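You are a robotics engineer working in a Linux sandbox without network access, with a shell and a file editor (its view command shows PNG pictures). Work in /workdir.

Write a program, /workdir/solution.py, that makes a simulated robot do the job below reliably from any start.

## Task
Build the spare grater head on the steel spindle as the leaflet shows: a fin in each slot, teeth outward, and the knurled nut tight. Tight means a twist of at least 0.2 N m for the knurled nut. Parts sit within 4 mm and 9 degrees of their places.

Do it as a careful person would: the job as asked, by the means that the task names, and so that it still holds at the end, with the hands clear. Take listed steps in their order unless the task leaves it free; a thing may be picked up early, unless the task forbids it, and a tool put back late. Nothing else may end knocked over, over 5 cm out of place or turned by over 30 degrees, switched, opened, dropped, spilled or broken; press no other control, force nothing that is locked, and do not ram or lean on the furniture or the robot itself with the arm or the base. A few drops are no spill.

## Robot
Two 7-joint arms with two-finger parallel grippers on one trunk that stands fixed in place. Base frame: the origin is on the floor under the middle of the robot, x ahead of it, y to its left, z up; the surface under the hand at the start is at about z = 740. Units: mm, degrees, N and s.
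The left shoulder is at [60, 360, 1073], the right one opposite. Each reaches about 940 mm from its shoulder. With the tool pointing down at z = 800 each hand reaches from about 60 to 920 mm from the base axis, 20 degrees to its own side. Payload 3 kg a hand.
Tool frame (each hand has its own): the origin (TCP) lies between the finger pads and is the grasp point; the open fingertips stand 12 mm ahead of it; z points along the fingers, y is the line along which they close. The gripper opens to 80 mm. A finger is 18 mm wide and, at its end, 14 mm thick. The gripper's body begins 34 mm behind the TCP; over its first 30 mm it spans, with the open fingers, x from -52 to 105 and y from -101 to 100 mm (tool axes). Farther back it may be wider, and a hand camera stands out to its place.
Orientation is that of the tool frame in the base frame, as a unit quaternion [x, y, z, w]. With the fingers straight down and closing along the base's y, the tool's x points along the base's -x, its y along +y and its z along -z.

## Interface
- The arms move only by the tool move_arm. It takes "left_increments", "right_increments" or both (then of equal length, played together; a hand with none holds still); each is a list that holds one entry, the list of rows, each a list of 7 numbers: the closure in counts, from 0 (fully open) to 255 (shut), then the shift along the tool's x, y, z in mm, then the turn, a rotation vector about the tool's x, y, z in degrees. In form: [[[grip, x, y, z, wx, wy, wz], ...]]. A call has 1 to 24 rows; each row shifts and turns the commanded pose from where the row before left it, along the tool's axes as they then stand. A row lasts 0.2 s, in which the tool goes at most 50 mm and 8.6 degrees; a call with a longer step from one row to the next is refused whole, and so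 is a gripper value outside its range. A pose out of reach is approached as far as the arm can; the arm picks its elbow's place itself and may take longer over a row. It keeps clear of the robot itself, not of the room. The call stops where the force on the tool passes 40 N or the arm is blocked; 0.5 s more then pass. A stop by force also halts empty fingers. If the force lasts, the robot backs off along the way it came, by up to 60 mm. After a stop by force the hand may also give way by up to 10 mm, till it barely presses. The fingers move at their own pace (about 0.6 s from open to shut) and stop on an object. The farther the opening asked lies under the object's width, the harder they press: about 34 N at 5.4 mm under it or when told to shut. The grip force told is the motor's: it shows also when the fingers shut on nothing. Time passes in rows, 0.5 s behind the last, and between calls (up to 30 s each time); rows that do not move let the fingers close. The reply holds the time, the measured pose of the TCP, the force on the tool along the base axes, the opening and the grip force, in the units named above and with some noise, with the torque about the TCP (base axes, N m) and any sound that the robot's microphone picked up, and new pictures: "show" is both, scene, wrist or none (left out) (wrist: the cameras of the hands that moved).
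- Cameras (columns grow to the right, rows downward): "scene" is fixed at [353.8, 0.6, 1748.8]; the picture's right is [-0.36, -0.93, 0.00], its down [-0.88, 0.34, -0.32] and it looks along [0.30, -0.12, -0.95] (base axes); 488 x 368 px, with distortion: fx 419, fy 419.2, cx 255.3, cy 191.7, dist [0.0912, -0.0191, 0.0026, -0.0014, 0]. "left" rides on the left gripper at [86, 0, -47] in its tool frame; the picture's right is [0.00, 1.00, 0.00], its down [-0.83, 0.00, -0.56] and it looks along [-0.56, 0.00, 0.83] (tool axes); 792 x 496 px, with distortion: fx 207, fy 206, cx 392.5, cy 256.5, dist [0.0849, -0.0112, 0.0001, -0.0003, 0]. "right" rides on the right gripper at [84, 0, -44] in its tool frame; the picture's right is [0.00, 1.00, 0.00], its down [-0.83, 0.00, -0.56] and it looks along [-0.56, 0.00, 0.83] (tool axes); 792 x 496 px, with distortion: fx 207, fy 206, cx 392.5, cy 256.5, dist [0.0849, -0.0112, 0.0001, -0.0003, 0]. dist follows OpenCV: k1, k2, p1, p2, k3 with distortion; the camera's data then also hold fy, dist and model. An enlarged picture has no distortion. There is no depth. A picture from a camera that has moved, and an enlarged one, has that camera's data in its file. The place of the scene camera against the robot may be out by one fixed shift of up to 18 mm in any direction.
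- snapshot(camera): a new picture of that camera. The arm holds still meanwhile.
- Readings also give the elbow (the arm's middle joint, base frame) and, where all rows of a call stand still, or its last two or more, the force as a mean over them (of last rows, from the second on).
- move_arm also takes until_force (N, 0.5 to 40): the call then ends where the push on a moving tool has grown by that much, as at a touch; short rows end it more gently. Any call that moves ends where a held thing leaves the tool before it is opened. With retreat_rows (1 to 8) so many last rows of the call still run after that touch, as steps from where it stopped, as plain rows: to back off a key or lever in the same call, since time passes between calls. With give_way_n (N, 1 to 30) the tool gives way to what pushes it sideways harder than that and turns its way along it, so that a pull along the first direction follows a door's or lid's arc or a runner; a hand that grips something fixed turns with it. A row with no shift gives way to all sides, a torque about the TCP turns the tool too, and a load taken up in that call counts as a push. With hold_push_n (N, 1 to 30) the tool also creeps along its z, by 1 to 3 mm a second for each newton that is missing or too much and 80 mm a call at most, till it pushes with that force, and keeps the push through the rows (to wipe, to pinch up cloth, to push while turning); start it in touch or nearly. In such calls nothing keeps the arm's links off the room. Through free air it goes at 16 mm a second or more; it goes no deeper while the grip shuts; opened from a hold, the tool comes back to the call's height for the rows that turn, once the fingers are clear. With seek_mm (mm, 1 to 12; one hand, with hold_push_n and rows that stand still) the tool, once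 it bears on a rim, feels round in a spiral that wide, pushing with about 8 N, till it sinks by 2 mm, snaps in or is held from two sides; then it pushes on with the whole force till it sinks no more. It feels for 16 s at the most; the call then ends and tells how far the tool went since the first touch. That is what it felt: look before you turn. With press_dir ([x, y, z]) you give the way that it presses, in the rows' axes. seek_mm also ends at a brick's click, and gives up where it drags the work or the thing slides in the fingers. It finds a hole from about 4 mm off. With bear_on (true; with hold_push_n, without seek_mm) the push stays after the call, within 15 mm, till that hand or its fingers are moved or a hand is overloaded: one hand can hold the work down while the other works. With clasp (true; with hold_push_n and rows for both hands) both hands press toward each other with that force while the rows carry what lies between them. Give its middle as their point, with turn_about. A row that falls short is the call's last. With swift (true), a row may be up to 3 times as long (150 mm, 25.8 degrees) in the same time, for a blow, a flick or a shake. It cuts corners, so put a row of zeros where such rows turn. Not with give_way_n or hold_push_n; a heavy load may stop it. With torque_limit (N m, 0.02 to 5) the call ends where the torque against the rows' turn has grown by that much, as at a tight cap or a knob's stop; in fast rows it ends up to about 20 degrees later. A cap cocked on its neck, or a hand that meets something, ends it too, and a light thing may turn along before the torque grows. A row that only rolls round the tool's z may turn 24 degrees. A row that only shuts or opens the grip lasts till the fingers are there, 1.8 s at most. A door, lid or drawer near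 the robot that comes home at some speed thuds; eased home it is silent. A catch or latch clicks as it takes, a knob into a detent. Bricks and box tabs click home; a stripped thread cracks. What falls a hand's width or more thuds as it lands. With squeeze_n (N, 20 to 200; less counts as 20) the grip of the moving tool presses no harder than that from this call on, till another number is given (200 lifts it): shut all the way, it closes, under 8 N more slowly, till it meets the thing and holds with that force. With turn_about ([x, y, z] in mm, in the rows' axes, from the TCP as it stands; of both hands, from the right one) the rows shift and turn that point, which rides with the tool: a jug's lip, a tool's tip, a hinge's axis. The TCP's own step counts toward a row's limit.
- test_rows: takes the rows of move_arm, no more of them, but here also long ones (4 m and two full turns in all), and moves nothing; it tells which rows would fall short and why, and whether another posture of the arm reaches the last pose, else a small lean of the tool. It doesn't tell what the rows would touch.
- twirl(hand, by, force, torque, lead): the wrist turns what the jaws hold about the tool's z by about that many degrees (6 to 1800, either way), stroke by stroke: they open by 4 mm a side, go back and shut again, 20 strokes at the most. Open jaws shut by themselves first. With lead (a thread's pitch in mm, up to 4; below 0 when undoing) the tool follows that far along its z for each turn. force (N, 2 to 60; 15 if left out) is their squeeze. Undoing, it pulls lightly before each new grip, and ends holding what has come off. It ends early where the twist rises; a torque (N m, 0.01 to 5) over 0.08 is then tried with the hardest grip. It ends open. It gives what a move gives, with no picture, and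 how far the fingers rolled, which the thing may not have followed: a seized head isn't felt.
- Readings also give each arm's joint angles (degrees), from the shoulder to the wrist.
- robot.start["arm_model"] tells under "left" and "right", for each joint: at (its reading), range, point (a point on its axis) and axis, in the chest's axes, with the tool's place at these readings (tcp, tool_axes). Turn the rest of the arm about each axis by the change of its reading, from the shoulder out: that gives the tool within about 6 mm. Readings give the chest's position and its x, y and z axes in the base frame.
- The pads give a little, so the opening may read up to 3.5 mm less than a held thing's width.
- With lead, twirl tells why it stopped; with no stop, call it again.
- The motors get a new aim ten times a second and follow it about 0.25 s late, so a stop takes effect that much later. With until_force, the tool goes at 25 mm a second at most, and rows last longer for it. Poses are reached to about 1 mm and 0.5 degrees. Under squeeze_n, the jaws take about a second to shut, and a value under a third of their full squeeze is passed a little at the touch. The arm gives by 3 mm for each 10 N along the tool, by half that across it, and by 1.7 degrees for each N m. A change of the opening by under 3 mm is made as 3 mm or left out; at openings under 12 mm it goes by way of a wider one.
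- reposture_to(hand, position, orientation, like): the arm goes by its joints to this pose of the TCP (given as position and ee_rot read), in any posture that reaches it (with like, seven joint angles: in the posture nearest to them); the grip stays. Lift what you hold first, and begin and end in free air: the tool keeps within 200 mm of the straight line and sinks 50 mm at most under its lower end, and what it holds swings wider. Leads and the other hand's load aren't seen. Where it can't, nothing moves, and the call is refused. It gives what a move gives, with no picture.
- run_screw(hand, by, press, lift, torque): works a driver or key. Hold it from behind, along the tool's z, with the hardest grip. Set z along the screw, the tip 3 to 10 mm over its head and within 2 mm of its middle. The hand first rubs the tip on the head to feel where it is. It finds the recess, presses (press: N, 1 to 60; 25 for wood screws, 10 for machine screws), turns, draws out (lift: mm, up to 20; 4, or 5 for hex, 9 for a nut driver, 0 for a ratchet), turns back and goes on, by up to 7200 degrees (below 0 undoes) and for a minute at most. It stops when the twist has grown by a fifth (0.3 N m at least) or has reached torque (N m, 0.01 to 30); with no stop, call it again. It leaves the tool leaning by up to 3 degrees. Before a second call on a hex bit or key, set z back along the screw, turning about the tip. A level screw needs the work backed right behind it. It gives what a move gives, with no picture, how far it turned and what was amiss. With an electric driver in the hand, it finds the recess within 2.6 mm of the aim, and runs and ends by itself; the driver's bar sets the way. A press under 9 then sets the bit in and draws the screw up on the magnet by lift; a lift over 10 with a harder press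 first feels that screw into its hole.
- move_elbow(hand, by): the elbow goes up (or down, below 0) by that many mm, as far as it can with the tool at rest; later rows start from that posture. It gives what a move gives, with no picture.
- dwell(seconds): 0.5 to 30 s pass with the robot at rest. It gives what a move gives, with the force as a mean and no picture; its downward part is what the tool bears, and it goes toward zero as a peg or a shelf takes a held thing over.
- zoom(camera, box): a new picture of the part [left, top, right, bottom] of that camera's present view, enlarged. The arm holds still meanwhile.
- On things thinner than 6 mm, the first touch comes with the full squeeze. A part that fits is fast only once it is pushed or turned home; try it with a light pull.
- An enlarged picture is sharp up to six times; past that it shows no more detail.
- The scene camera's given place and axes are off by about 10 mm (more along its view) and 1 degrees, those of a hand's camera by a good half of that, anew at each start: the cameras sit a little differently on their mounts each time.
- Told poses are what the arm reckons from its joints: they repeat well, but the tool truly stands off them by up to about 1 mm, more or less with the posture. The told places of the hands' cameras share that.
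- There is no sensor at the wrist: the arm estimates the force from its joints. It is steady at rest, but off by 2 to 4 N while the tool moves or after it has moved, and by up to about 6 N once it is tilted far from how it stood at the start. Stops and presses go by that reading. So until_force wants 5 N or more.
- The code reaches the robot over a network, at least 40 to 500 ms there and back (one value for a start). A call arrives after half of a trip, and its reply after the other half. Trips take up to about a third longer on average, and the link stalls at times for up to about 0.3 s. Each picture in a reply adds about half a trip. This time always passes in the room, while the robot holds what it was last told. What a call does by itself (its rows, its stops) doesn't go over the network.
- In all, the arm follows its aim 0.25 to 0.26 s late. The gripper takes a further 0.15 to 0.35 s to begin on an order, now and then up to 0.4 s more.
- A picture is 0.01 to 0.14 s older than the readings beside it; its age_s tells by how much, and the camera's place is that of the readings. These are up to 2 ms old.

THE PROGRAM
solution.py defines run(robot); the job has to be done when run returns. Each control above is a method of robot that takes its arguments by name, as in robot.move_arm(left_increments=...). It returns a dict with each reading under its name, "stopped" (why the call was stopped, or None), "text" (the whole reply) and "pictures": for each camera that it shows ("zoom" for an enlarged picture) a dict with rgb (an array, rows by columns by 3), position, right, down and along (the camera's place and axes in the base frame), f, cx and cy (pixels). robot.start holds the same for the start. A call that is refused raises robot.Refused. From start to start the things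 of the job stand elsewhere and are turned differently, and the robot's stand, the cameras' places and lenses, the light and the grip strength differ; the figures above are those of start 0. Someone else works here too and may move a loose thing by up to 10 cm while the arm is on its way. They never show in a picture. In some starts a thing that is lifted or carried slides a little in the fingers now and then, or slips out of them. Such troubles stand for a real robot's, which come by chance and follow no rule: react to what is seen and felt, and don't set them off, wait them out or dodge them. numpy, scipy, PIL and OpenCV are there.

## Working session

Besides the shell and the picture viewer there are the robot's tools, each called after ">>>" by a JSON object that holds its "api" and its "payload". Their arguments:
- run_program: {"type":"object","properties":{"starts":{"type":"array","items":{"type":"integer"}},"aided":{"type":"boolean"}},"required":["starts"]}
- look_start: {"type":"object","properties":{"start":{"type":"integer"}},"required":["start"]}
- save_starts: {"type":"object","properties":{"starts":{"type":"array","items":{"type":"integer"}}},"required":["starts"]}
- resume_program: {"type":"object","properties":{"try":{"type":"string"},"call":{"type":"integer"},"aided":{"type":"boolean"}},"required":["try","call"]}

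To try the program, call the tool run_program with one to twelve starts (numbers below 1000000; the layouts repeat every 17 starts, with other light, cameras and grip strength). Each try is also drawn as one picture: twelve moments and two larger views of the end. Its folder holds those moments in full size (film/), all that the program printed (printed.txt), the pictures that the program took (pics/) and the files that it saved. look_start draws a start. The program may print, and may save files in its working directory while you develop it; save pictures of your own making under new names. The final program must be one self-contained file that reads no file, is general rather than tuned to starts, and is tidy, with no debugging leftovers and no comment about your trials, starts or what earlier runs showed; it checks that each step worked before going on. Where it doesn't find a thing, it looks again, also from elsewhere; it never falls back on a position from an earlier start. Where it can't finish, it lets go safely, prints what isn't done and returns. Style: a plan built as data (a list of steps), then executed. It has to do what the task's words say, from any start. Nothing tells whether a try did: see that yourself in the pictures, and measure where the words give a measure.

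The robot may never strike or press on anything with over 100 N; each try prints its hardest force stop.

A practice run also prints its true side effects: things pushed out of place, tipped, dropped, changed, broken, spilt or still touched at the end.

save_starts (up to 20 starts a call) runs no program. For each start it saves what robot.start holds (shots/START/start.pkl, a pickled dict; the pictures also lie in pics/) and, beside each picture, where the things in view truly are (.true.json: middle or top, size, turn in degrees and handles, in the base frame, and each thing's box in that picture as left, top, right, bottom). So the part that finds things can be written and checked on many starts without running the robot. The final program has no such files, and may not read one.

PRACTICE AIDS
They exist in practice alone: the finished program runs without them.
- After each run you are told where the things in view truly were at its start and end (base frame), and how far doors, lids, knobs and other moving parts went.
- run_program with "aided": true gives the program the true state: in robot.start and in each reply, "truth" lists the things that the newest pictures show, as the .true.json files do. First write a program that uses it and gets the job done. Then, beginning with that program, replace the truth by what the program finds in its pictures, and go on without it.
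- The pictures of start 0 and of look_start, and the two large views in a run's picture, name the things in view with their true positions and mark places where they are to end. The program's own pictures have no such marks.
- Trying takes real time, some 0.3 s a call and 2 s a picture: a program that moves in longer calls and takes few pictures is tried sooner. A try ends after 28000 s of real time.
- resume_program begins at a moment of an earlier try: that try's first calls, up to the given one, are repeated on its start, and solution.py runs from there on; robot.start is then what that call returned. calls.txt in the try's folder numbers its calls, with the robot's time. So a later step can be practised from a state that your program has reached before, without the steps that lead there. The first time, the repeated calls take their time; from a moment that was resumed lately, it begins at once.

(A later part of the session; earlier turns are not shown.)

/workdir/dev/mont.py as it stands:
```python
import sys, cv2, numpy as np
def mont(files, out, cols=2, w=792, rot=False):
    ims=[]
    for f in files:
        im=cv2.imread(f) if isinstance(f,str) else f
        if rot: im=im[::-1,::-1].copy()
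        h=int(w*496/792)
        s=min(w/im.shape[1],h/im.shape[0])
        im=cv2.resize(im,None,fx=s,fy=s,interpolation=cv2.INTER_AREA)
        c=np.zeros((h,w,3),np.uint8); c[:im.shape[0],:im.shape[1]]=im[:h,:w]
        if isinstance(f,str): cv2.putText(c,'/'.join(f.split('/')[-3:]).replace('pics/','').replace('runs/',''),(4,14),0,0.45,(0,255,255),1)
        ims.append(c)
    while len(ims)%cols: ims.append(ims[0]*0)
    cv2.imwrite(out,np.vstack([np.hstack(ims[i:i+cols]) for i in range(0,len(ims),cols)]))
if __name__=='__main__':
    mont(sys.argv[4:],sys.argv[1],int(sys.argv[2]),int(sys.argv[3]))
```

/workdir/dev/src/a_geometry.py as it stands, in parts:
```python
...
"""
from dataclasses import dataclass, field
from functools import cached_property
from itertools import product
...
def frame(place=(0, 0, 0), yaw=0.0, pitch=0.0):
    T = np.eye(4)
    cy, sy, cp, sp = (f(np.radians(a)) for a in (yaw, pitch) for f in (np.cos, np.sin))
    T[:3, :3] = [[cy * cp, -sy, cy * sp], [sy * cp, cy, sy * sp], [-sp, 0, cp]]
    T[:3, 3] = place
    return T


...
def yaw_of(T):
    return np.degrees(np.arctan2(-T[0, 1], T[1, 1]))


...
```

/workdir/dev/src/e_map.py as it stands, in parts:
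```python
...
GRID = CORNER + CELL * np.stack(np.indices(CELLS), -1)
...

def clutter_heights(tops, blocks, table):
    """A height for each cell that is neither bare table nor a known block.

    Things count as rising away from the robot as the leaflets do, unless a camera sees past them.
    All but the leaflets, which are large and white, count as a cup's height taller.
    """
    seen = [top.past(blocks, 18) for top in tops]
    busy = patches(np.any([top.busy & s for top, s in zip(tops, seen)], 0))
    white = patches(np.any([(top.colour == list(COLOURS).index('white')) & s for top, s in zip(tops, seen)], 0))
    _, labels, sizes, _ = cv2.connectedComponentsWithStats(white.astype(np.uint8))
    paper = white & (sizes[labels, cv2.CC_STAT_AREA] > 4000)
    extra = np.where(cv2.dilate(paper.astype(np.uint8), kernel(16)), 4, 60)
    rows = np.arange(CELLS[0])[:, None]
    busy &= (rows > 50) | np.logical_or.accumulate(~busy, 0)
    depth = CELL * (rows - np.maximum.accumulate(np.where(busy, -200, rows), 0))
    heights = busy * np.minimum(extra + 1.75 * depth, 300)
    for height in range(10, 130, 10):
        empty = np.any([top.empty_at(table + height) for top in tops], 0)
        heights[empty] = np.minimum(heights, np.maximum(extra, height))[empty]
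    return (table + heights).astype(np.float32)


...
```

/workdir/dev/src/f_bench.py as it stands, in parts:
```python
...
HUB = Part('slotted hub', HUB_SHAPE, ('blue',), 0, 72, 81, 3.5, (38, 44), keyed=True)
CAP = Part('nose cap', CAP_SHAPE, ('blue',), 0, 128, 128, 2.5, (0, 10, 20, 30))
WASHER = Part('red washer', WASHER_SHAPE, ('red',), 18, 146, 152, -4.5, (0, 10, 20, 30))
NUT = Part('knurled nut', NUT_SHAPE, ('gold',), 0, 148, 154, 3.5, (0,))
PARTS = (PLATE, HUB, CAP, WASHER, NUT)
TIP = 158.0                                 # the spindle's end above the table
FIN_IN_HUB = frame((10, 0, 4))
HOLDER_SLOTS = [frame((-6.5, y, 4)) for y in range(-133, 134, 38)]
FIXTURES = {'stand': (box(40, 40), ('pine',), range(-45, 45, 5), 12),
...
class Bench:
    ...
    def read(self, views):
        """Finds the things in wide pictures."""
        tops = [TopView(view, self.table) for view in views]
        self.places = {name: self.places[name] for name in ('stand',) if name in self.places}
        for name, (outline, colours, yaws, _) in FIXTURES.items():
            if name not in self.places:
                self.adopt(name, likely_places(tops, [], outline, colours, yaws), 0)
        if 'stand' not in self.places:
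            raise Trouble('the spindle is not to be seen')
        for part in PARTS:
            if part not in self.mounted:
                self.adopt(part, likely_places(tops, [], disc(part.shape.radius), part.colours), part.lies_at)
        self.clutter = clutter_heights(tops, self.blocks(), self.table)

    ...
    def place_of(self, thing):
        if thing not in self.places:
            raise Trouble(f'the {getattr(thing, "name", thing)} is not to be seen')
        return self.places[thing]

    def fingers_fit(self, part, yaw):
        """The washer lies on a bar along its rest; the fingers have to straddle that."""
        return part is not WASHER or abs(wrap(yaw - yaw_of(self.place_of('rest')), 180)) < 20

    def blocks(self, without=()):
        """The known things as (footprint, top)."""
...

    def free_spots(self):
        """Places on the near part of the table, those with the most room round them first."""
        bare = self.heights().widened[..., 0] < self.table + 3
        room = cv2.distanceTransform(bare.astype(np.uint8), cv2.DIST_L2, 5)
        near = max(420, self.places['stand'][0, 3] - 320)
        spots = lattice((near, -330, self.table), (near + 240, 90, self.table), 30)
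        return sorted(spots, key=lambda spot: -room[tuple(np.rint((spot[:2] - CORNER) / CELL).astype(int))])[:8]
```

```bash
cd /workdir; cat dev/src/h_job.py; cat dev/rec.py dev/lib.py
```

```text
# ---------------------------------------------------------------- the steps

def spiral(pitch, rings):
    """Offsets to try, the nearest first."""
    return [pitch * ring * heading(turn) for ring in range(rings + 1)
            for turn in np.linspace(0, 360, max(1, 6 * ring), endpoint=False)]


def around(place, radius, top, bottom=0):
    return carry(place, lattice((-radius, -radius, bottom), (radius, radius, top), 200))


class Job(Cell):
    SURVEY = {'right': ((520, -260, 1080, 0, 20), (760, -220, 1080, 120, 25)),
              'left': ((520, 120, 1080, 0, 20), (760, 120, 1080, -120, 25))}
    FIN_BULK = lattice((0, -1, 0), (26, 1, 56))
    FIN_OFFSETS = [(0, 0), (0.9, 0), (-0.9, 0), (0, 0.6), (0, -0.6), (1.8, 0), (-1.8, 0),
                   (0.9, 0.6), (-0.9, -0.6), (0.9, -0.6), (-0.9, 0.6)]

    # ------------------------------------------------------------ getting to know the place

    def find_cameras(self):
        """Finds where each camera sits on its hand, from how it sees the finger pads."""
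        for hand in self.hands:
            self.park(hand)
        for hand in self.hands:
            views = []
            for opening in (24, 80):
                hand.jaws(opening)
                views.insert(0, hand.zoom(carry(hand.tool, lattice((-14, -opening / 2 - 22, -14), (14, opening / 2 + 22, 18), 200))))
                keep('pads', views[0])  #DEV

            def scene(numbers, count=2):
                return [(view, pads(view.opening), inverse(hand.told_mount @ nudge(numbers))) for view in views[:count]]

            start = max(([0, 0, depth, 0, 0, 0] for depth in range(-33, 34, 3)),
                        key=lambda numbers: Sight(*scene(numbers)[0]).hunt(110)[1])
            numbers, _ = fit(lambda numbers: scene(numbers, 1), start, [6, 6, 4, 0.3, 0.3, 0.3], hunt=110)
            numbers, share = fit(scene, numbers, [6, 6, 4, 0.4, 0.4, 0.4], hunt=20)
            log('pads', hand.side, numbers, share)  #DEV
            if share < 0.4:
                raise Trouble(f'the {hand.side} camera does not show the finger pads')
            hand.mount, hand.pad_views = hand.told_mount @ nudge(numbers), views

    def survey(self):
        """Looks over the whole table from four places, other ones each time."""
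        shift = 30 * heading(110 * self.bench.surveys) * (self.bench.surveys > 0)
        self.bench.surveys += 1
        views = []
        for hand in self.hands[::-1]:
            hand.jaws(80)
            for pose in self.SURVEY[hand.side]:
                self.travel(hand, np.add(pose, [*shift, 0, 0]))
                views.append(hand.snapshot())
                keep('survey', views[-1])  #DEV
        self.bench.read(views)
        log('survey', {getattr(k, 'name', k): np.round([*v[:3, 3], yaw_of(v)], 1).tolist() for k, v in self.bench.places.items()})  #DEV

    def find_spindle(self):
        """Looks at the spindle's stand from several sides, which also settles the cameras' places."""
        for hand in self.hands:
            stand = self.bench.place_of('stand')
            views = []
            for turn, lean, back in ((-65, 0, 222), (0, -8, 294), (65, 0, 222), (10, 0, 130)):
                yaw = bearing(stand[:3, 3] - hand.shoulder) + turn
                pose = pose_for(stand[:3, 3] - back * heading(yaw) + [0, 0, 277], hand.mount[:3, 3], yaw, lean)
                if hand.strain(pose) < 1 and self.bench.heights().clearance(hand.outline(pose, finger_points(80, 80))):
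                    self.travel(hand, pose)
                    views.append(hand.zoom(around(stand, 48, 32)))
                    keep('foot', views[-1])  #DEV

            def scene(numbers):
                mount = hand.mount @ nudge(numbers[:6])
                return ([(view, pads(view.opening), inverse(mount)) for view in hand.pad_views]
                        + [(view, STAND_SHAPE, inverse(view.tool @ mount) @ frame(numbers[6:9] + astray, numbers[9]))
                           for view, astray in zip(views, numbers[10:].reshape(-1, 3))])

            start = np.r_[np.zeros(6), stand[:3, 3], yaw_of(stand), np.zeros(3 * len(views))]
            numbers, share = fit(scene, start, np.r_[3, 3, 3, 0.7, 0.7, 0.7, 5, 5, 3, 3, np.full(3 * len(views), 0.4)], hunt=40)
            log('stand', hand.side, numbers[:10], share, len(views))  #DEV
            if share < 0.35 or len(views) < 2:
                del self.bench.places['stand']
                raise Trouble("the spindle's stand is not where it seemed to be")
            hand.mount = hand.mount @ nudge(numbers[:6])
            self.bench.places['stand'] = frame(numbers[6:9], numbers[9])
            self.bench.table = numbers[8]

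    # ------------------------------------------------------------ the round parts

    def on_spindle(self, height):
        return self.bench.places['stand'] @ frame((0, 0, height))

    @staticmethod
    def grasp_pose(part, place, yaw, lean):
        """The fingers' pose round a part, with its axis through the middle of the pads."""
        pose = pose_for(place[:3, 3], (0, 0, 5), yaw, lean)
        return raised(pose, place[2, 3] + part.toe - carry(tool_frame(pose), finger_points(0, 0))[:, 2].min())

    def grasp_way(self, hand, part, place, yaw, lean):
        pose, width = self.grasp_pose(part, place, yaw, lean), 2 * part.shape.radius
        return Way(hand, [raised(pose, 90), raised(pose, 35), pose], finger_points(width + 14, width), abs(lean))

    def mounting_ways(self, hand, hold, yaws):
        """Two places to see the spindle's end from, then above it and down on it."""
        part = hold.thing
        for yaw in yaws:
            above, down = (hold.pose(self.on_spindle(height)[:3, 3], yaw) for height in (TIP + 4, part.let_go))
            looks = [above + [*(0.7 * above[4] * heading(yaw) + side * heading(yaw + 90) + [0, 0, 12]), 0, 0] for side in (-40, 40)]
            yield Way(hand, [*looks, above, down], finger_points(2 * part.shape.radius + 12, 2 * part.shape.radius))

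    def can_mount(self, hand, part, lean):
        origin = frame()
        hold = Hold.of(part, self.grasp_pose(part, origin, 0, lean), origin, None)
        heights = self.bench.heights(['spindle', part])
        return any(self.clearance(way, heights) for way in self.mounting_ways(hand, hold, hand.yaws(self.on_spindle(0)[:3, 3], 15)))

    def take(self, part, grips):
        """Picks a part up with one of these pairs of a hand and a lean."""
        for _ in range(3):
            place, heights = self.bench.place_of(part), self.bench.heights([part])
            way = self.choose([self.grasp_way(hand, part, place, yaw, lean) for hand, lean in grips
                               for yaw in hand.yaws(place[:3, 3], 10) if self.bench.fingers_fit(part, yaw)],
                              heights, f'the {part.name}')
            hand, room = way.hand, min(4, self.clearance(way, heights))
            hand.jaws(2 * part.shape.radius + 14)
            self.travel(hand, way.poses[0])
            self.bench.places[part] = place = self.look_closely(hand, part, place, way.poses[:2])
            way = self.grasp_way(hand, part, place, *way.poses[0][3:])
            if self.clearance(way, heights) >= room:
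                break
        else:
            raise Trouble(f'there is no room round the {part.name}')
        hand.go(raised(way.poses[-1], 26), shift=12)
        if not hand.sink(26, shift=4):
            raise Trouble(f'the fingers met something on their way to the {part.name}')
        bulk = np.vstack([disc(part.shape.radius) + [0, 0, z] for z in (0, part.shape.height)])
        self.shut_on(hand, Hold.of(part, hand.measured_pose, place, bulk), 2 * part.shape.radius - 1.5, 2)
        del self.bench.places[part]
        hand.rise(20, shift=10)
        return hand

    def set_down(self, hand):
        """Puts what a hand holds on a free part of the table."""
        hold = hand.hold
        ways = [Way(hand, [hold.pose(spot + [0, 0, 14], yaw)], np.vstack([finger_points(80, 0), hold.points]), rank, spot)
                for rank, spot in enumerate(self.bench.free_spots()) for yaw in hand.yaws(spot, 30)]
        way = self.choose(ways, self.bench.heights(), 'a free place')
        self.travel(hand, way.poses[0])
        hand.sink(16)
        self.bench.places[hold.thing] = frame(way.thing)
        hand.release(min(80, hand.opening + 16))
        hand.rise(40)

    def fetch(self, part):
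        """Picks a part up so that it can go on the spindle; where that takes more room, shifts it first."""
        grips = [(hand, lean) for hand in self.hands for lean in part.leans if self.can_mount(hand, part, lean)]
        try:
            return self.take(part, grips)
        except NoWay:
            if part.toe < 0:
                raise
        self.set_down(self.take(part, list(product(self.hands, range(-20, 41, 10)))))
        return self.take(part, grips)

    def look_closely(self, hand, part, place, poses):
        views = []
        for pose in poses:
            hand.go(pose)
            views.append(hand.zoom(around(place, part.shape.radius + 10, part.shape.height + 5, -5)))
            keep('find ' + part.name, views[-1], guess=place)  #DEV
        place, _ = measure(views, part.shape, place, [8, 8, 2, 0.01], hunt=90)
        if part.keyed:
            place = max((place @ frame(yaw=turn) for turn in range(0, 90, 2)), key=lambda turned: sum(
                Sight(view, part.shape, inverse(view.camera) @ turned).hunt(2)[1] for view in views))
        place, share = measure(views, part.shape, place, [2, 2, 1, 2], hunt=0)
        log('found', part.name, place[:3, 3], yaw_of(place), share)  #DEV
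        if share < 0.45:
            raise Trouble(f'the {part.name} is not where it was')
        return place

    @staticmethod
    def shut_on(hand, hold, width, within):
        opening = hand.opening
        hand.jaws(0)
        log('shut', hand.opening, hand.reading[hand.side + '_gripper_force'], hold.numbers)  #DEV
        if abs(hand.opening - width) > within:
            hand.jaws(opening)
            raise Trouble('the fingers did not shut on the part')
        hand.hold = hold

    def look_at_hold(self, hand, shape, spread):
        """Finds how the thing sits in the fingers now."""
        hold = hand.hold
        view = hand.zoom((carry(hand.tool, hold.points)[:, None] + around(frame(), 4, 4, -4)).reshape(-1, 3))
        keep('hold ' + getattr(hold.thing, 'name', 'fin'), view, hold=hold.numbers)  #DEV
        numbers, share = fit(lambda n: [(view, shape, inverse(hand.mount) @ Hold.frame_for(n))], hold.numbers, spread, hunt=40)
        log('hold', numbers - hold.numbers, share, hand.opening)  #DEV
        return numbers, share

    def thread(self, hand):
        """Takes the held part down the spindle."""
        hold, part = hand.hold, hand.hold.thing
        stand = self.on_spindle(0)
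        yaws = hand.yaws(stand[:3, 3], 90, yaw_of(stand) - hold.numbers[4]) if part.keyed else hand.yaws(stand[:3, 3], 15)
        way = self.choose(self.mounting_ways(hand, hold, yaws), self.bench.heights(['spindle']), 'the spindle')
        self.travel(hand, way.poses[0])
        lowest = max([TIP - 50] + [p.seat + p.shape.height for p in self.bench.mounted] + [132] * bool(self.bench.filled))
        views = []
        for pose in way.poses[:2]:
            hand.go(pose)
            views.append(hand.zoom(around(stand, 14, TIP + 6, TIP - 35)))
            keep('tip ' + part.name, views[-1], guess=stand)  #DEV
        axis, share = measure(views, spindle_shape(lowest + 1), stand, [1, 1, 1, 0.01])
        log('tip', axis[:3, 3] - stand[:3, 3], share)  #DEV
        hand.go(way.poses[2])
        hold.numbers, share = self.look_at_hold(hand, part.shape, [2, 0.1, 1.5, 4, 3])
        if share < 0.3:
            raise Trouble(f'the {part.name} does not sit right in the fingers')
        yaw = way.poses[2][3]
        yaw += wrap(yaw_of(stand) - yaw - hold.numbers[4], 90) * part.keyed
        height = TIP + 3
        for offset in spiral(0.7, 2):
            hand.settle(hold.pose(carry(axis, (0, 0, height)) + offset, yaw), hold.numbers[:3])
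            hand.sink(height - part.let_go + 1.5)
            height = (hand.tool @ hold.frame)[2, 3] - axis[2, 3]
            log('down', offset, (hand.tool @ hold.frame - axis)[:2, 3], height, bool(hand.reading['stopped']), hand.reading[hand.side + '_wrist_force'])  #DEV
            if height < part.let_go + 1.5:
                return
            keep('stuck ' + part.name, hand.zoom(around(hand.tool @ hold.frame, part.shape.radius + 5, 25, -10)))  #DEV
            height += 2
            hand.rise(2)
        hand.rise(TIP + 10 - height)
        raise Trouble(f'the {part.name} does not go down the spindle')

    def check_seated(self, hand, part):
        """Lets go of a part, draws back and sees whether it lies on its seat."""
        seat = self.on_spindle(part.seat)
        turn = yaw_of(hand.tool @ hand.hold.frame) - yaw_of(seat)
        hand.release(2 * part.shape.radius + 10)
        hand.rise(20, shift=10)
        hand.go(raised(hand.pose, max(10, seat[2, 3] + 70 - hand.pose[2])))
        view = hand.zoom(around(seat, part.shape.radius + 5, part.shape.height + 12))
        keep('seat ' + part.name, view, guess=seat)  #DEV
        place, share = measure([view], part.shape, seat @ frame(yaw=turn), [0.7, 0.7, 4, 4], hunt=60)
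        log('seat', part.name, place[:3, 3] - seat[:3, 3], yaw_of(place), share)  #DEV
        self.bench.mounted.append(part)
        return place

    def mount(self, part):
        hand = self.busy_hand() or self.fetch(part)
        self.thread(hand)
        place = self.check_seated(hand, part)
        if part is HUB:
            self.bench.hub = place @ frame(yaw=-90 * round(yaw_of(place) / 90))

    def screw_on(self, part):
        hand = self.busy_hand() or self.fetch(part)
        self.thread(hand)
        for _ in range(6):
            hand.reading = self.robot.twirl(hand=hand.side, by=1800, lead=1.0, torque=0.3, force=15)
            log('twirl', hand.tool[:3, 3], hand.opening, hand.reading['text'].split('chest axes')[-1][50:])  #DEV
            if 'rose to the torque' in hand.reading['text']:
                break
        hand.resync()
        self.check_seated(hand, part)

    def busy_hand(self):
        return next((hand for hand in self.hands if hand.hold), None)

    # ------------------------------------------------------------ the fins

    @staticmethod
    def fin_ways(hand, place, lean, lifts, opening, **more):
        """The hand on a fin's toothed side, with the fingers on its outer top."""
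        point = carry(place, (21.5, 0, 41 + lean / 2))
        for yaw in hand.yaws(point, 360, yaw_of(place) - 180):
            yield Way(hand, [np.r_[point + [0, 0, lift], yaw, lean] for lift in lifts], finger_points(opening, 0), **more)

    def slot(self, angle):
        return self.bench.hub @ frame(yaw=angle) @ FIN_IN_HUB

    def take_fin(self, angle):
        ways = [way for hand in self.hands for lean in (0, 3, 6, 9)
                for way in self.fin_ways(hand, self.slot(angle), lean, (50, 0), 8, rank=lean + (hand.side == 'left'))]
        way = self.choose(ways, self.bench.heights(['spindle']), 'the slot')
        hand, lean = way.hand, way.poses[0][4]
        holder = self.bench.place_of('holder')
        places = {fin: holder @ HOLDER_SLOTS[fin] for fin in self.bench.fins}
        way = self.choose([way for fin, place in places.items()
                           for way in self.fin_ways(hand, place, lean, (75, 25, 0), 14, thing=fin, rank=-hand.outward * place[1, 3])],
                          self.bench.heights(['fins']), 'a fin')
        fin = way.thing
        hand.jaws(14)
        self.travel(hand, way.poses[0])
        views = []
        for pose in way.poses[:2]:
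            hand.go(pose)
            views.append(hand.zoom(carry(places[fin], lattice((-12, -35, -4), (36, 35, 58), 200))))
            keep('find fin', views[-1], guess=holder, fin=fin)  #DEV
        both = Flat(HOLDER_EDGES, moved(HOLDER_SLOTS[fin], fin_shape(11).marks))
        holder, share = measure(views, both, holder, [4, 4, 0.7, 1.5], hunt=50)
        place, fin_share = measure(views, fin_shape(11), holder @ HOLDER_SLOTS[fin], [0.4, 0.4, 0.2, 0.3], hunt=0)
        log('fin', fin, holder[:3, 3], yaw_of(holder), share, (inverse(holder @ HOLDER_SLOTS[fin]) @ place)[:3, 3], fin_share)  #DEV
        if share < 0.35:
            raise Trouble('the fin holder is not where it was')
        self.bench.places['holder'] = holder
        pose = next(self.fin_ways(hand, place, lean, (23,), 14)).poses[0]
        hand.settle(pose)
        if not hand.sink(23, shift=4):
            raise Trouble('the fingers met something on their way to a fin')
        self.shut_on(hand, Hold.of('fin', hand.measured_pose, place, self.FIN_BULK), 1.5, 0.9)
        self.bench.fins.remove(fin)
        hand.rise(14, shift=5)
        return hand

    def insert_fin(self, angle):
        hand = self.busy_hand() or self.take_fin(angle)
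        hold = hand.hold

        def pose(lift, offset=(0, 0)):
            slot = self.slot(angle)
            yaw = min(hand.yaws(slot[:3, 3], 360, yaw_of(slot) - hold.numbers[4]), default=hand.pose[3])
            return hold.pose(carry(slot, (*offset, lift)), yaw)

        self.travel(hand, pose(50))
        views = []
        for lift in (50, 15):
            hand.go(pose(lift))
            views.append(hand.zoom(around(self.bench.hub, 29, 15)))
            keep('hub for fin', views[-1], guess=self.bench.hub, angle=angle, hold=hold.numbers)  #DEV
        hub, share = measure(views, HUB_SHAPE, self.bench.hub, [1, 1, 0.7, 2], hunt=20)
        log('hub', angle, (inverse(self.bench.hub @ frame(yaw=angle)) @ hub)[:3, 3], hub[:3, 3], yaw_of(hub), share)  #DEV
        self.bench.hub = hub
        self.look_at_hold(hand, fin_shape(0), [1, 0.2, 1, 1, 0.3])
        for offset in self.FIN_OFFSETS:
            hand.settle(pose(12, offset), hold.numbers[:3])
            hand.sink(13, shift=1)
            depth = (hand.tool @ hold.frame)[2, 3] - self.slot(angle)[2, 3]
            log('down', offset, (inverse(self.slot(angle)) @ hand.tool @ hold.frame)[:3, 3], bool(hand.reading['stopped']), hand.reading[hand.side + '_wrist_force'])  #DEV
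            if depth < 1.5:
                break
            keep('stuck fin', hand.zoom(around(self.bench.hub, 29, 15)))  #DEV
            hand.rise(12 - depth)
        else:
            raise Trouble('the fin does not go into its slot')
        hand.release(8)
        hand.rise(25, shift=10)
        self.bench.filled.append(angle)
        view = hand.zoom(carry(self.slot(angle), lattice((-12, -20, 0), (30, 20, 60), 200)))
        keep('seat fin', view, guess=self.slot(angle))  #DEV
        place, share = measure([view], fin_shape(11), self.slot(angle), [0.5, 0.5, 2, 2], hunt=20)
        log('seat fin', (inverse(self.slot(angle)) @ place)[:3, 3], share)  #DEV

    # ------------------------------------------------------------ ending

    def withdraw(self):
        for hand in self.hands:
            self.park(hand)

    def recover(self):
        for hand in self.hands:
            hand.resync()
            if hand.hold and hand.opening < 0.6:
                hand.hold = None
        if not self.busy_hand():
            self.survey()


# ---------------------------------------------------------------- the plan

PLAN = [('find the cameras', Job.find_cameras),
        ('look over the table', Job.survey),
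        ('find the spindle', Job.find_spindle),
        ('put on the brass plate', Job.mount, PLATE),
        ('put on the slotted hub', Job.mount, HUB),
        *((f'put a fin in the slot at {angle} degrees', Job.insert_fin, angle) for angle in (0, 90, 180, 270, 45, 135, 225, 315)),
        ('put on the nose cap', Job.mount, CAP),
        ('put on the red washer', Job.mount, WASHER),
        ('screw the knurled nut tight', Job.screw_on, NUT),
        ('take the hands away', Job.withdraw)]
TRIES = 3


def run(robot):
    job = Job(robot)
    for index, (name, action, *arguments) in enumerate(PLAN):
        log('==', name)  #DEV
        for attempt in range(TRIES):
            try:
                if attempt:
                    job.recover()
                action(job, *arguments)
                break
            except (Trouble, robot.Refused) as trouble:
                print(f'Could not {name}: {trouble}.')
                log(f'TROUBLE {name}: {trouble}.')  #DEV
        else:
            print('Not done:', '; '.join(step[0] for step in PLAN[index:]))
            return
    print('The grater head is built.')


# ---- dev only: records every view and a log
import pickle, traceback, time
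np.set_printoptions(precision=2, suppress=True, linewidth=250)
REC, LOG = [], []
def log(*a):
    LOG.append(' '.join('%.2f' % x if isinstance(x, float) else str(x).replace('\n', ' / ') for x in a))
def keep(tag, v, **kw):
    ok, buf = cv2.imencode('.png', v.rgb)
    L = v.lens
    REC.append(dict(tag=tag, side=v.hand.side, png=buf, tool=v.tool, opening=v.opening, told_mount=v.hand.told_mount, mount=v.hand.mount,
                    f=L.focal, c=L.centre, dist=L.distortion, line=len(LOG), **kw))
    return v
_run = run
def run(robot):
    try: _run(robot)
    except Exception: log('CRASH', traceback.format_exc()); print(traceback.format_exc()[-600:])
    finally:
        log('cpu', time.process_time())
        pickle.dump(REC, open('rec.pkl', 'wb')); open('log.txt', 'w').write('\n'.join(LOG) + '\n')
import sys, pickle, glob, numpy as np, cv2, importlib.util, os
sys.path.insert(0, '/workdir/dev')
from mont import mont
np.set_printoptions(precision=2, suppress=True, linewidth=170)
def load_src():
    g = {}
    for f in sorted(glob.glob('/workdir/dev/src/*.py')):
        exec(compile(open(f).read(), f, 'exec'), g)
    return g
import types
_m = types.ModuleType('sol'); sys.modules['sol'] = _m
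for _f in sorted(glob.glob('/workdir/dev/src/*.py')):
    exec(compile(open(_f).read(), _f, 'exec'), _m.__dict__)
S = _m
globals().update({k: v for k, v in _m.__dict__.items() if not k.startswith('__')})
class FakeHand:
    pass
def views(run, use_mount=False):
    REC = pickle.load(open(f'{run}/rec.pkl', 'rb')); hands = {}; out = []; T = None
    for r in REC:
        if 'png' not in r:
            if r['tag'] == 'truth': T = r['T']
            continue
        if r['side'] not in hands:
            h = hands[r['side']] = FakeHand(); h.side = r['side']; h.told_mount = r['told_mount']; h.mount = r['told_mount']
        h = hands[r['side']]; h.opening = r['opening']
        if use_mount: h.mount = r['mount']
        C = r['tool'] @ h.told_mount
        pic = dict(rgb=cv2.imdecode(r['png'], 1), position=C[:3, 3], right=C[:3, 0], down=C[:3, 1], along=C[:3, 2], f=r['f'][0], fy=r['f'][1], cx=r['c'][0], cy=r['c'][1], dist=r['dist'])
        v = S.View(h, pic); v.tag = r['tag']; v.rec = r; out.append(v)
    return out, hands, T
def bgr(v): return v.rgb[:, :, ::-1].copy()
def dots(im, uv, col=(0, 0, 255), r=1):
    for u, v in uv:
        if abs(u) < 5000 and abs(v) < 5000: cv2.circle(im, (int(round(u * 4)), int(round(v * 4))), int(4 * r), col, -1, cv2.LINE_AA, 2)
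    return im
def label(im, t):
    im = np.ascontiguousarray(im); cv2.putText(im, t, (4, 22), 0, 0.75, (0, 255, 255), 2); return im
```

```bash
cd /workdir; cat dev/t10.py dev/t13.py; ls runs; ls tmp | head -50; cat dev/layouts.py
```

```text
from lib import *
import time
cal=pickle.load(open('tmp/cal2.pkl','rb')); ims=[]; B={}
names={'steel spindle':'stand','fin holder':'holder','washer rest':'rest','drain disc':'drain disc','brass back plate':PLATE,'slotted hub':HUB,'nose cap':CAP,'fibre washer':WASHER,'knurled nut':NUT}
for st in (0,1,2,3,4,5,6,7,8,10,11,12):
    V,H,T=views(f'runs/013_start{st}'); t=time.time()
    for side,h in H.items(): h.mount=frame([0,0,.4])@h.told_mount@nudge(cal[st,side][:6])
    b=Bench(); b.read([v for v in V if v.tag=='survey']); o=f'{st:2d}'
    for n,k in names.items():
        o+=' | %s %4.1f'%(n.split()[-1][:3],np.hypot(*(b.places[k][:2,3]-T[n]['centre'][:2])) if n in T and k in b.places else -1)
    print(o,round(time.time()-t,1)); B[st]=(b.clutter,{getattr(k,'name',k):v for k,v in b.places.items()})
    Hh=b.heights().widened[...,0]
    im=cv2.applyColorMap(np.uint8(np.clip(np.sqrt((Hh-740.5)/300),0,1)*255),cv2.COLORMAP_TURBO)
    ims.append(np.ascontiguousarray(im[::-1,::-1][40:360,:500]))
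mont(ims,'tmp/m.png',4,480); pickle.dump(B,open('tmp/bench.pkl','wb'))
from lib import *
S.log=lambda *a:None
B=pickle.load(open('tmp/bench.pkl','rb'))
class R:
    def __init__(s,st): s.start=pickle.load(open(f'shots/{st}/start.pkl','rb'))
for st,(cl,pl) in B.items():
    j=Job(R(st)); b=j.bench; b.clutter=cl; P={p.name:p for p in PARTS}; b.places={P.get(k,k):v for k,v in pl.items()}
    o=f'{st:2d}'
    def best(part,grips):
        H=b.heights([part]); r=[(j.clearance(j.grasp_way(h,part,b.places[part],y,l),H),-abs(l),h.side[0],round(y),l) for h,l in grips for y in h.yaws(b.places[part][:3,3],10) if b.fingers_fit(part,y)]
        m=max(r,key=lambda e:(min(e[0],6),e[1],e[0])) if r else (0,)*5
        return '%2d %s%d/%d n%d'%(m[0],*m[2:],sum(e[0]>0 for e in r)) if m[0] else '--'
    anyg=list(product(j.hands,range(-20,41,10)))
    early={p:best(p,anyg) for p in (HUB,CAP,NUT)}
    for part in PARTS:
        if part is CAP: b.filled=[1]; b.fins=[]
        r=best(part,[(h,l) for h in j.hands for l in part.leans if j.can_mount(h,part,l)])
        o+=' | '+r
        if r=='--' or int(r[:2])<6: o+=' [any %s; early %s]'%(best(part,anyg),early.get(part))
        b.mounted.append(part); del b.places[part]
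    print(o)
002_start0
003_start0
004_start0
005_start0
006_start0
007_start0
008_start0
009_start1
010_start1
011_start1
012_start0
012_start9
013_start0
013_start1
013_start10
013_start11
013_start12
013_start2
013_start3
013_start4
013_start5
013_start6
013_start7
013_start8
014_start1
015_start0
015_start1
016_start1
a.png
b.png
bench.pkl
c.png
cal.pkl
cal2.pkl
layouts.pkl
m.png
p.png
sc1.png
sc2.png
import json,glob,numpy as np,pickle,re
L={}
for st in range(17):
    T={}
    for f in glob.glob(f'shots/{st}/pics/*.true.json'):
        for t in json.load(open(f))['things']:
            k=t['name'] if t['name']!='toothed fin' else ('fin',tuple(t['centre']))
            T[k]=t
    try:
        R=pickle.load(open(f'runs/013_start{st}/rec.pkl','rb'))
        for k,t in R[0]['T'].items(): T.setdefault(k,t)
    except Exception as e: pass
    L[st]=T
pickle.dump(L,open('tmp/layouts.pkl','wb'))
for st,T in L.items():
    o=f'{st:2d}'
    for n in ('steel spindle','brass back plate','fibre washer','slotted hub','nose cap','knurled nut','fin holder','perforated sleeve'):
        o+=' %s(%s)'%(n.split()[-1][:3],'%d,%d'%tuple(T[n]['centre'][:2]) if n in T else '?')
    f=[t for k,t in T.items() if k[0]=='fin']
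    o+=' nf%d yaw%d c(%d,%d)'%(len(f),f[0]['yaw'],*np.mean([t['centre'][:2] for t in f],0))
    print(o)
print({k for T in L.values() for k in T if k[0]!='fin'})
```

```bash
cd /workdir; export OMP_NUM_THREADS=1; python3 dev/layouts.py; python3 dev/t10.py
```

```text
 0 spi(735,-45) pla(775,92) was(700,91) hub(469,-91) cap(817,2) nut(821,-291) hol(597,-66) sle(645,285) nf8 yaw178 c(590,-66)
 1 spi(635,-95) pla(606,74) was(532,61) hub(699,-168) cap(398,-33) nut(683,-246) hol(531,-193) sle(545,235) nf8 yaw178 c(524,-192)
 2 spi(735,-45) pla(762,122) was(687,124) hub(584,-277) cap(807,-266) nut(738,-236) hol(586,-52) sle(645,285) nf8 yaw173 c(579,-51)
 3 spi(735,-95) pla(803,87) was(728,85) hub(719,-345) cap(761,-260) nut(529,-141) hol(605,12) sle(645,235) nf8 yaw-175 c(598,11)
 4 spi(685,-45) pla(735,72) was(660,69) hub(471,-198) cap(752,-132) nut(690,-307) hol(556,26) sle(595,285) nf8 yaw-174 c(549,25)
 5 spi(685,-45) pla(727,130) was(652,125) hub(603,-307) cap(626,-147) nut(434,-79) hol(549,-9) sle(595,285) nf8 yaw-177 c(542,-9)
 6 spi(685,-45) pla(762,118) was(688,132) hub(616,-328) cap(805,17) nut(700,-261) hol(558,-58) sle(595,285) nf8 yaw179 c(551,-58)
 7 spi(735,-95) pla(819,17) was(745,14) hub(687,-353) cap(775,-236) nut(600,-269) hol(567,-65) sle(645,235) nf8 yaw-166 c(560,-66)
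 8 spi(685,-95) pla(760,43) was(689,67) hub(541,-273) cap(634,-272) nut(760,-147) hol(530,-17) sle(595,235) nf8 yaw176 c(523,-16)
 9 spi(785,-45) pla(862,104) was(788,118) hub(564,-212) cap(850,-280) nut(840,-166) hol(680,-116) sle(695,285) nf8 yaw167 c(673,-114)
10 spi(635,-45) pla(647,137) was(572,138) hub(623,-174) cap(394,47) nut(579,54) hol(?) sle(545,285) nf8 yaw177 c(499,-81)
11 spi(685,-45) pla(624,126) was(556,96) hub(767,67) cap(697,-162) nut(601,-369) hol(577,-170) sle(595,285) nf8 yaw-170 c(571,-170)
12 spi(635,-95) pla(713,46) was(641,64) hub(395,-85) cap(381,-218) nut(651,-206) hol(510,-95) sle(545,235) nf8 yaw-179 c(503,-95)
13 spi(?) pla(697,17) was(622,15) hub(653,-267) cap(733,-142) nut(763,-61) hol(?) sle(545,185) nf8 yaw175 c(474,-144)
14 spi(685,-45) pla(749,96) was(676,111) hub(713,-170) cap(736,-294) nut(656,-306) hol(562,-102) sle(?) nf8 yaw172 c(555,-101)
15 spi(?) pla(709,110) was(638,86) hub(666,-194) cap(565,-281) nut(709,-275) hol(?) sle(595,285) nf8 yaw176 c(529,-28)
16 spi(785,-45) pla(831,70) was(760,93) hub(767,-222) cap(822,-146) nut(562,-97) hol(650,-80) sle(695,285) nf8 yaw174 c(643,-79)
{'fibre washer', 'slotted hub', 'steel spindle', 'washer rest', 'knurled nut', 'fin holder', 'brass back plate', 'drain disc', 'nose cap', 'perforated sleeve', 'steel cup', 'press leaflet', 'head leaflet'}
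 0 | spi  1.4 | hol  2.2 | res  2.2 | dis  5.0 | pla  7.3 | hub  1.4 | cap  1.0 | was  2.2 | nut  1.4 4.2
 1 | spi  1.4 | hol  1.4 | res  2.2 | dis  4.1 | pla  2.8 | hub  1.0 | cap  1.0 | was  3.0 | nut  2.2 3.9
 2 | spi  1.4 | hol  0.0 | res  1.4 | dis  5.0 | pla  5.7 | hub  1.0 | cap  1.0 | was  4.1 | nut  0.0 4.0
 3 | spi  1.4 | hol  3.0 | res  4.5 | dis  5.4 | pla  7.6 | hub  1.4 | cap  2.2 | was  3.0 | nut  1.4 5.6
 4 | spi  1.4 | hol  2.0 | res  2.2 | dis  5.4 | pla  4.1 | hub  1.0 | cap  0.0 | was  5.0 | nut  1.0 5.5
 5 | spi  1.4 | hol  1.4 | res  2.8 | dis  5.0 | pla  6.1 | hub  1.4 | cap  1.0 | was  5.0 | nut  2.2 4.0
 6 | spi  1.4 | hol  2.0 | res  2.2 | dis  4.1 | pla  6.3 | hub  0.0 | cap  1.4 | was  4.5 | nut  1.0 4.6
 7 | spi  1.4 | hol  1.4 | res  3.0 | dis  5.0 | pla  7.6 | hub  1.4 | cap  2.2 | was  2.2 | nut  2.2 3.9
 8 | spi  1.4 | hol  1.0 | res  1.0 | dis  4.1 | pla  4.1 | hub  1.4 | cap  2.0 | was  3.2 | nut  1.0 3.8
10 | spi  1.4 | hol -1.0 | res  2.2 | dis  3.6 | pla  5.1 | hub  1.0 | cap  1.0 | was  2.0 | nut  1.0 3.9
11 | spi  1.4 | hol  2.2 | res  2.0 | dis  5.0 | pla  6.0 | hub  1.4 | cap  2.2 | was  4.5 | nut  1.4 4.1
12 | spi  3.2 | hol  2.2 | res  1.0 | dis  4.1 | pla  7.0 | hub  1.4 | cap  1.0 | was  1.0 | nut  2.2 3.8
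```

View /workdir/start0/pics/000_scene.png

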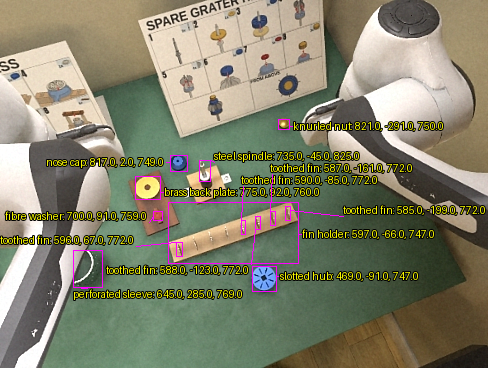

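View /workdir/tmp/m.png

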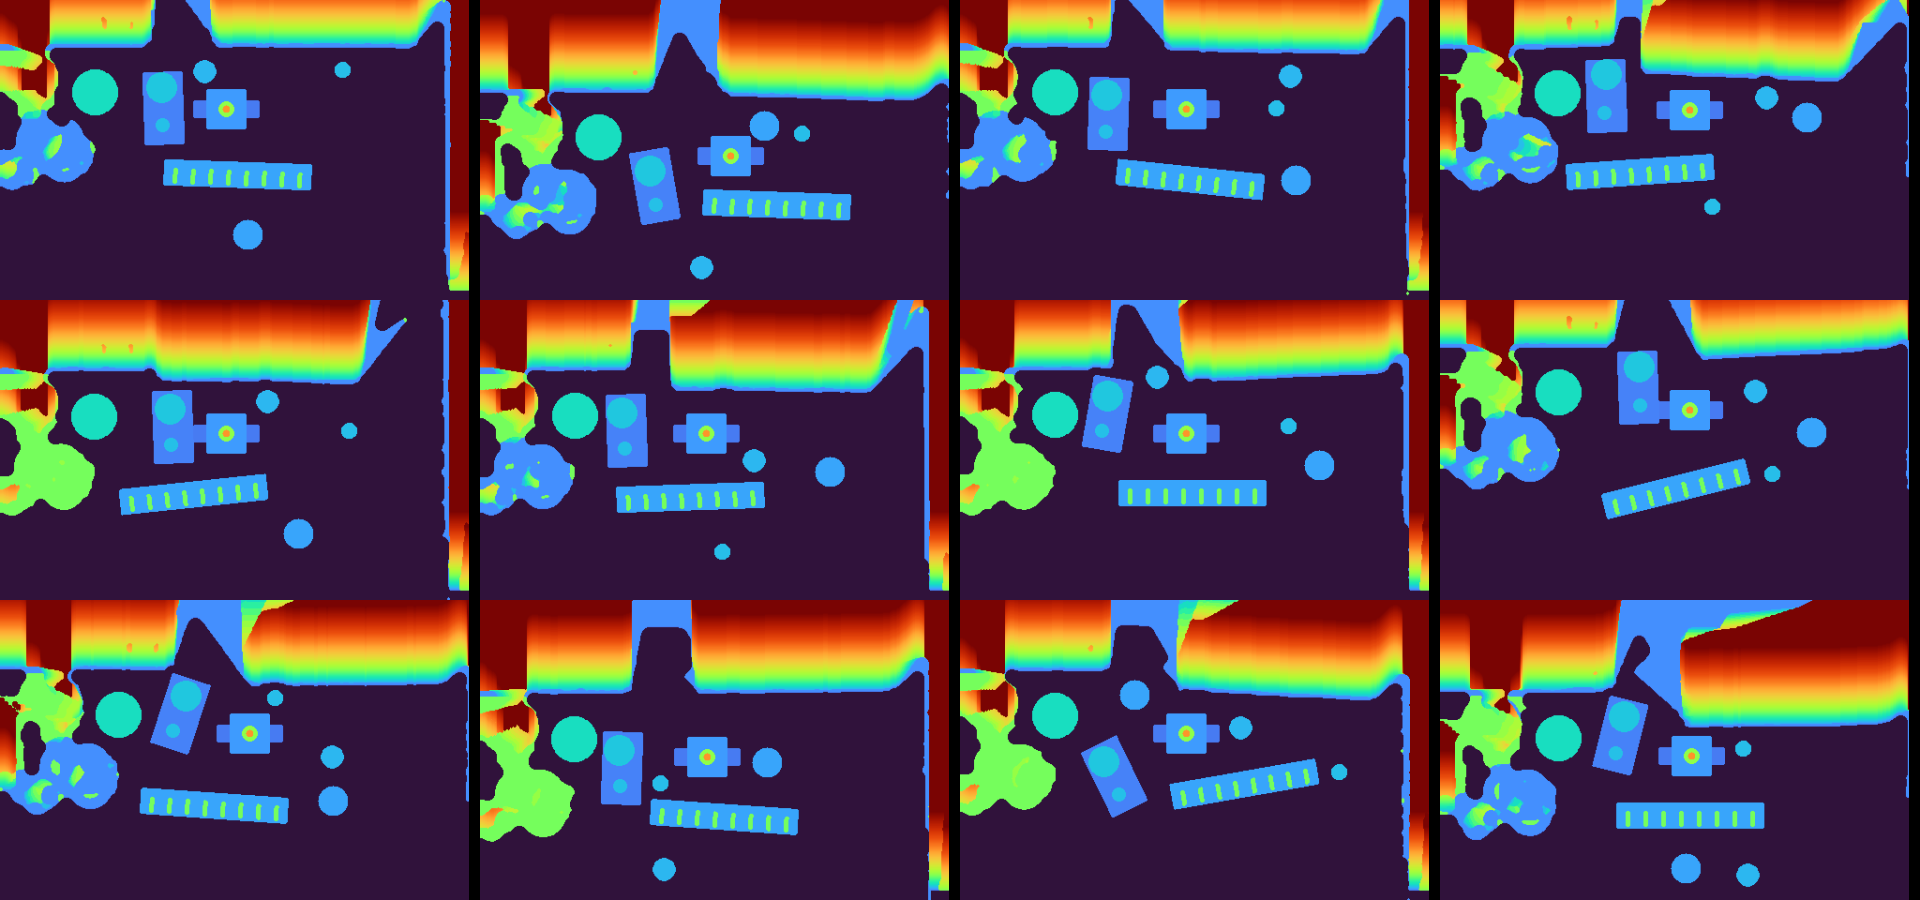

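```bash
cd /workdir; export OMP_NUM_THREADS=1; python3 - <<'E'
import re
p='dev/src/e_map.py'; s=open(p).read()
s=s.replace('''def clutter_heights(tops, blocks, table):
    """A height for each cell that is neither bare table nor a known block.

    Things count as rising away from the robot as the leaflets do, unless a camera sees past them.
    All but the leaflets, which are large and white, count as a cup's height taller.
    """
''','''def clutter_heights(tops, blocks, stand):
    """A height for each cell that is neither bare table nor a known block.

    Things count as rising away from the robot as the leaflets do, unless a camera sees past them.
    All but the leaflets, which are white and behind the spindle's stand, count as a cup's height taller.
    """
    table = stand[2, 3]
''')
s=s.replace('''    _, labels, sizes, _ = cv2.connectedComponentsWithStats(white.astype(np.uint8))
    paper = white & (sizes[labels, cv2.CC_STAT_AREA] > 4000)
''','''    paper = white & (GRID[..., 0] > stand[0, 3] + 90)
''')
open(p,'w').write(s)
p='dev/src/f_bench.py'; s=open(p).read()
s=s.replace("clutter_heights(tops, self.blocks(), self.table)","clutter_heights(tops, self.blocks(), self.places['stand'])")
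s=s.replace("('red',), 18, 146, 152, -4.5, (0, 10, 20, 30))","('red',), 18, 146, 152, -4.5, (0, 10, 20, 30, 38, 44))")
s=s.replace("yaw_of(self.place_of('rest')), 180)) < 20","yaw_of(self.place_of('rest')), 180)) < 28")
s=s.replace('''    def free_spots(self):''','''    def foreseen(self, part):
        """The bench as it will be when this part's turn has come."""
        later = copy(self)
        later.mounted = PARTS[:PARTS.index(part)]
        later.places = {thing: place for thing, place in self.places.items() if thing not in later.mounted}
        if HUB in later.mounted:
            later.fins, later.filled = [], SLOT_ANGLES
        return later

    def free_spots(self):''')
s=s.replace("FIN_IN_HUB = frame((10, 0, 4))","FIN_IN_HUB = frame((10, 0, 4))\nSLOT_ANGLES = (0, 90, 180, 270, 45, 135, 225, 315)")
open(p,'w').write(s)
p='dev/src/a_geometry.py'; s=open(p).read()
s=s.replace("from dataclasses import dataclass, field\n","from copy import copy\nfrom dataclasses import dataclass\n")
open(p,'w').write(s)
p='dev/t13.py'; s=open(p).read()
s=s.replace("[:3,3],10)","[:3,3],5)").replace("range(-20,41,10)","range(-30,41,10)")
open(p,'w').write(s)
E
python3 dev/t10.py >/dev/null; python3 dev/t13.py
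```

```text
 0 | 16 r160/38 n63 | 10 r-25/38 n112 | -- [any --; early  4 l-10/-20 n2] | 16 r-25/0 n70 | 10 r-20/0 n11
 1 | 16 r-35/38 n169 | -- [any 10 r-10/0 n33; early 10 r-20/0 n52] | 10 r-65/0 n501 | 16 r-15/0 n209 | 10 r-45/0 n31
 2 | 16 r210/38 n37 | 10 r-110/38 n53 | 10 r-25/0 n51 | 16 r-25/0 n129 | 10 r-100/0 n63
 3 |  6 l155/38 n9 | 10 r130/38 n26 | 10 r165/30 n16 | 16 r155/10 n93 | 10 r-85/0 n63
 4 | 16 r135/38 n51 | 10 r-95/38 n112 | 10 r-15/0 n10 |  6 r-25/0 n35 | 10 r-105/0 n63
 5 | 16 l-130/38 n37 | 10 r-110/38 n121 | 10 r10/0 n110 | 16 r-25/0 n160 | 10 r-75/0 n127
 6 | 16 r210/38 n49 | 10 r-115/38 n107 | 10 l165/10 n13 | 16 l-35/0 n124 | 10 r-100/0 n63
 7 | 16 r155/38 n37 | 10 r-115/38 n118 | 10 r-40/0 n85 |  6 r155/44 n4 | 10 r-100/0 n63
 8 | 16 r135/38 n58 | 10 r-105/38 n97 | 10 r-100/0 n252 | 16 r-45/0 n172 |  6 r5/0 n2
10 | 16 r215/38 n67 | 10 r-95/38 n47 | 10 r-60/0 n499 | 16 r-25/0 n101 |  6 r-45/0 n35
11 | 16 r-40/38 n135 | 10 l135/38 n20 | 10 r-45/0 n34 | 16 r0/0 n200 | 10 r-110/0 n63
12 | 16 r135/38 n67 | 10 r125/38 n55 | 10 r-85/0 n250 | 16 r-40/0 n188 | -- [any --; early  6 r200/30 n2]
```

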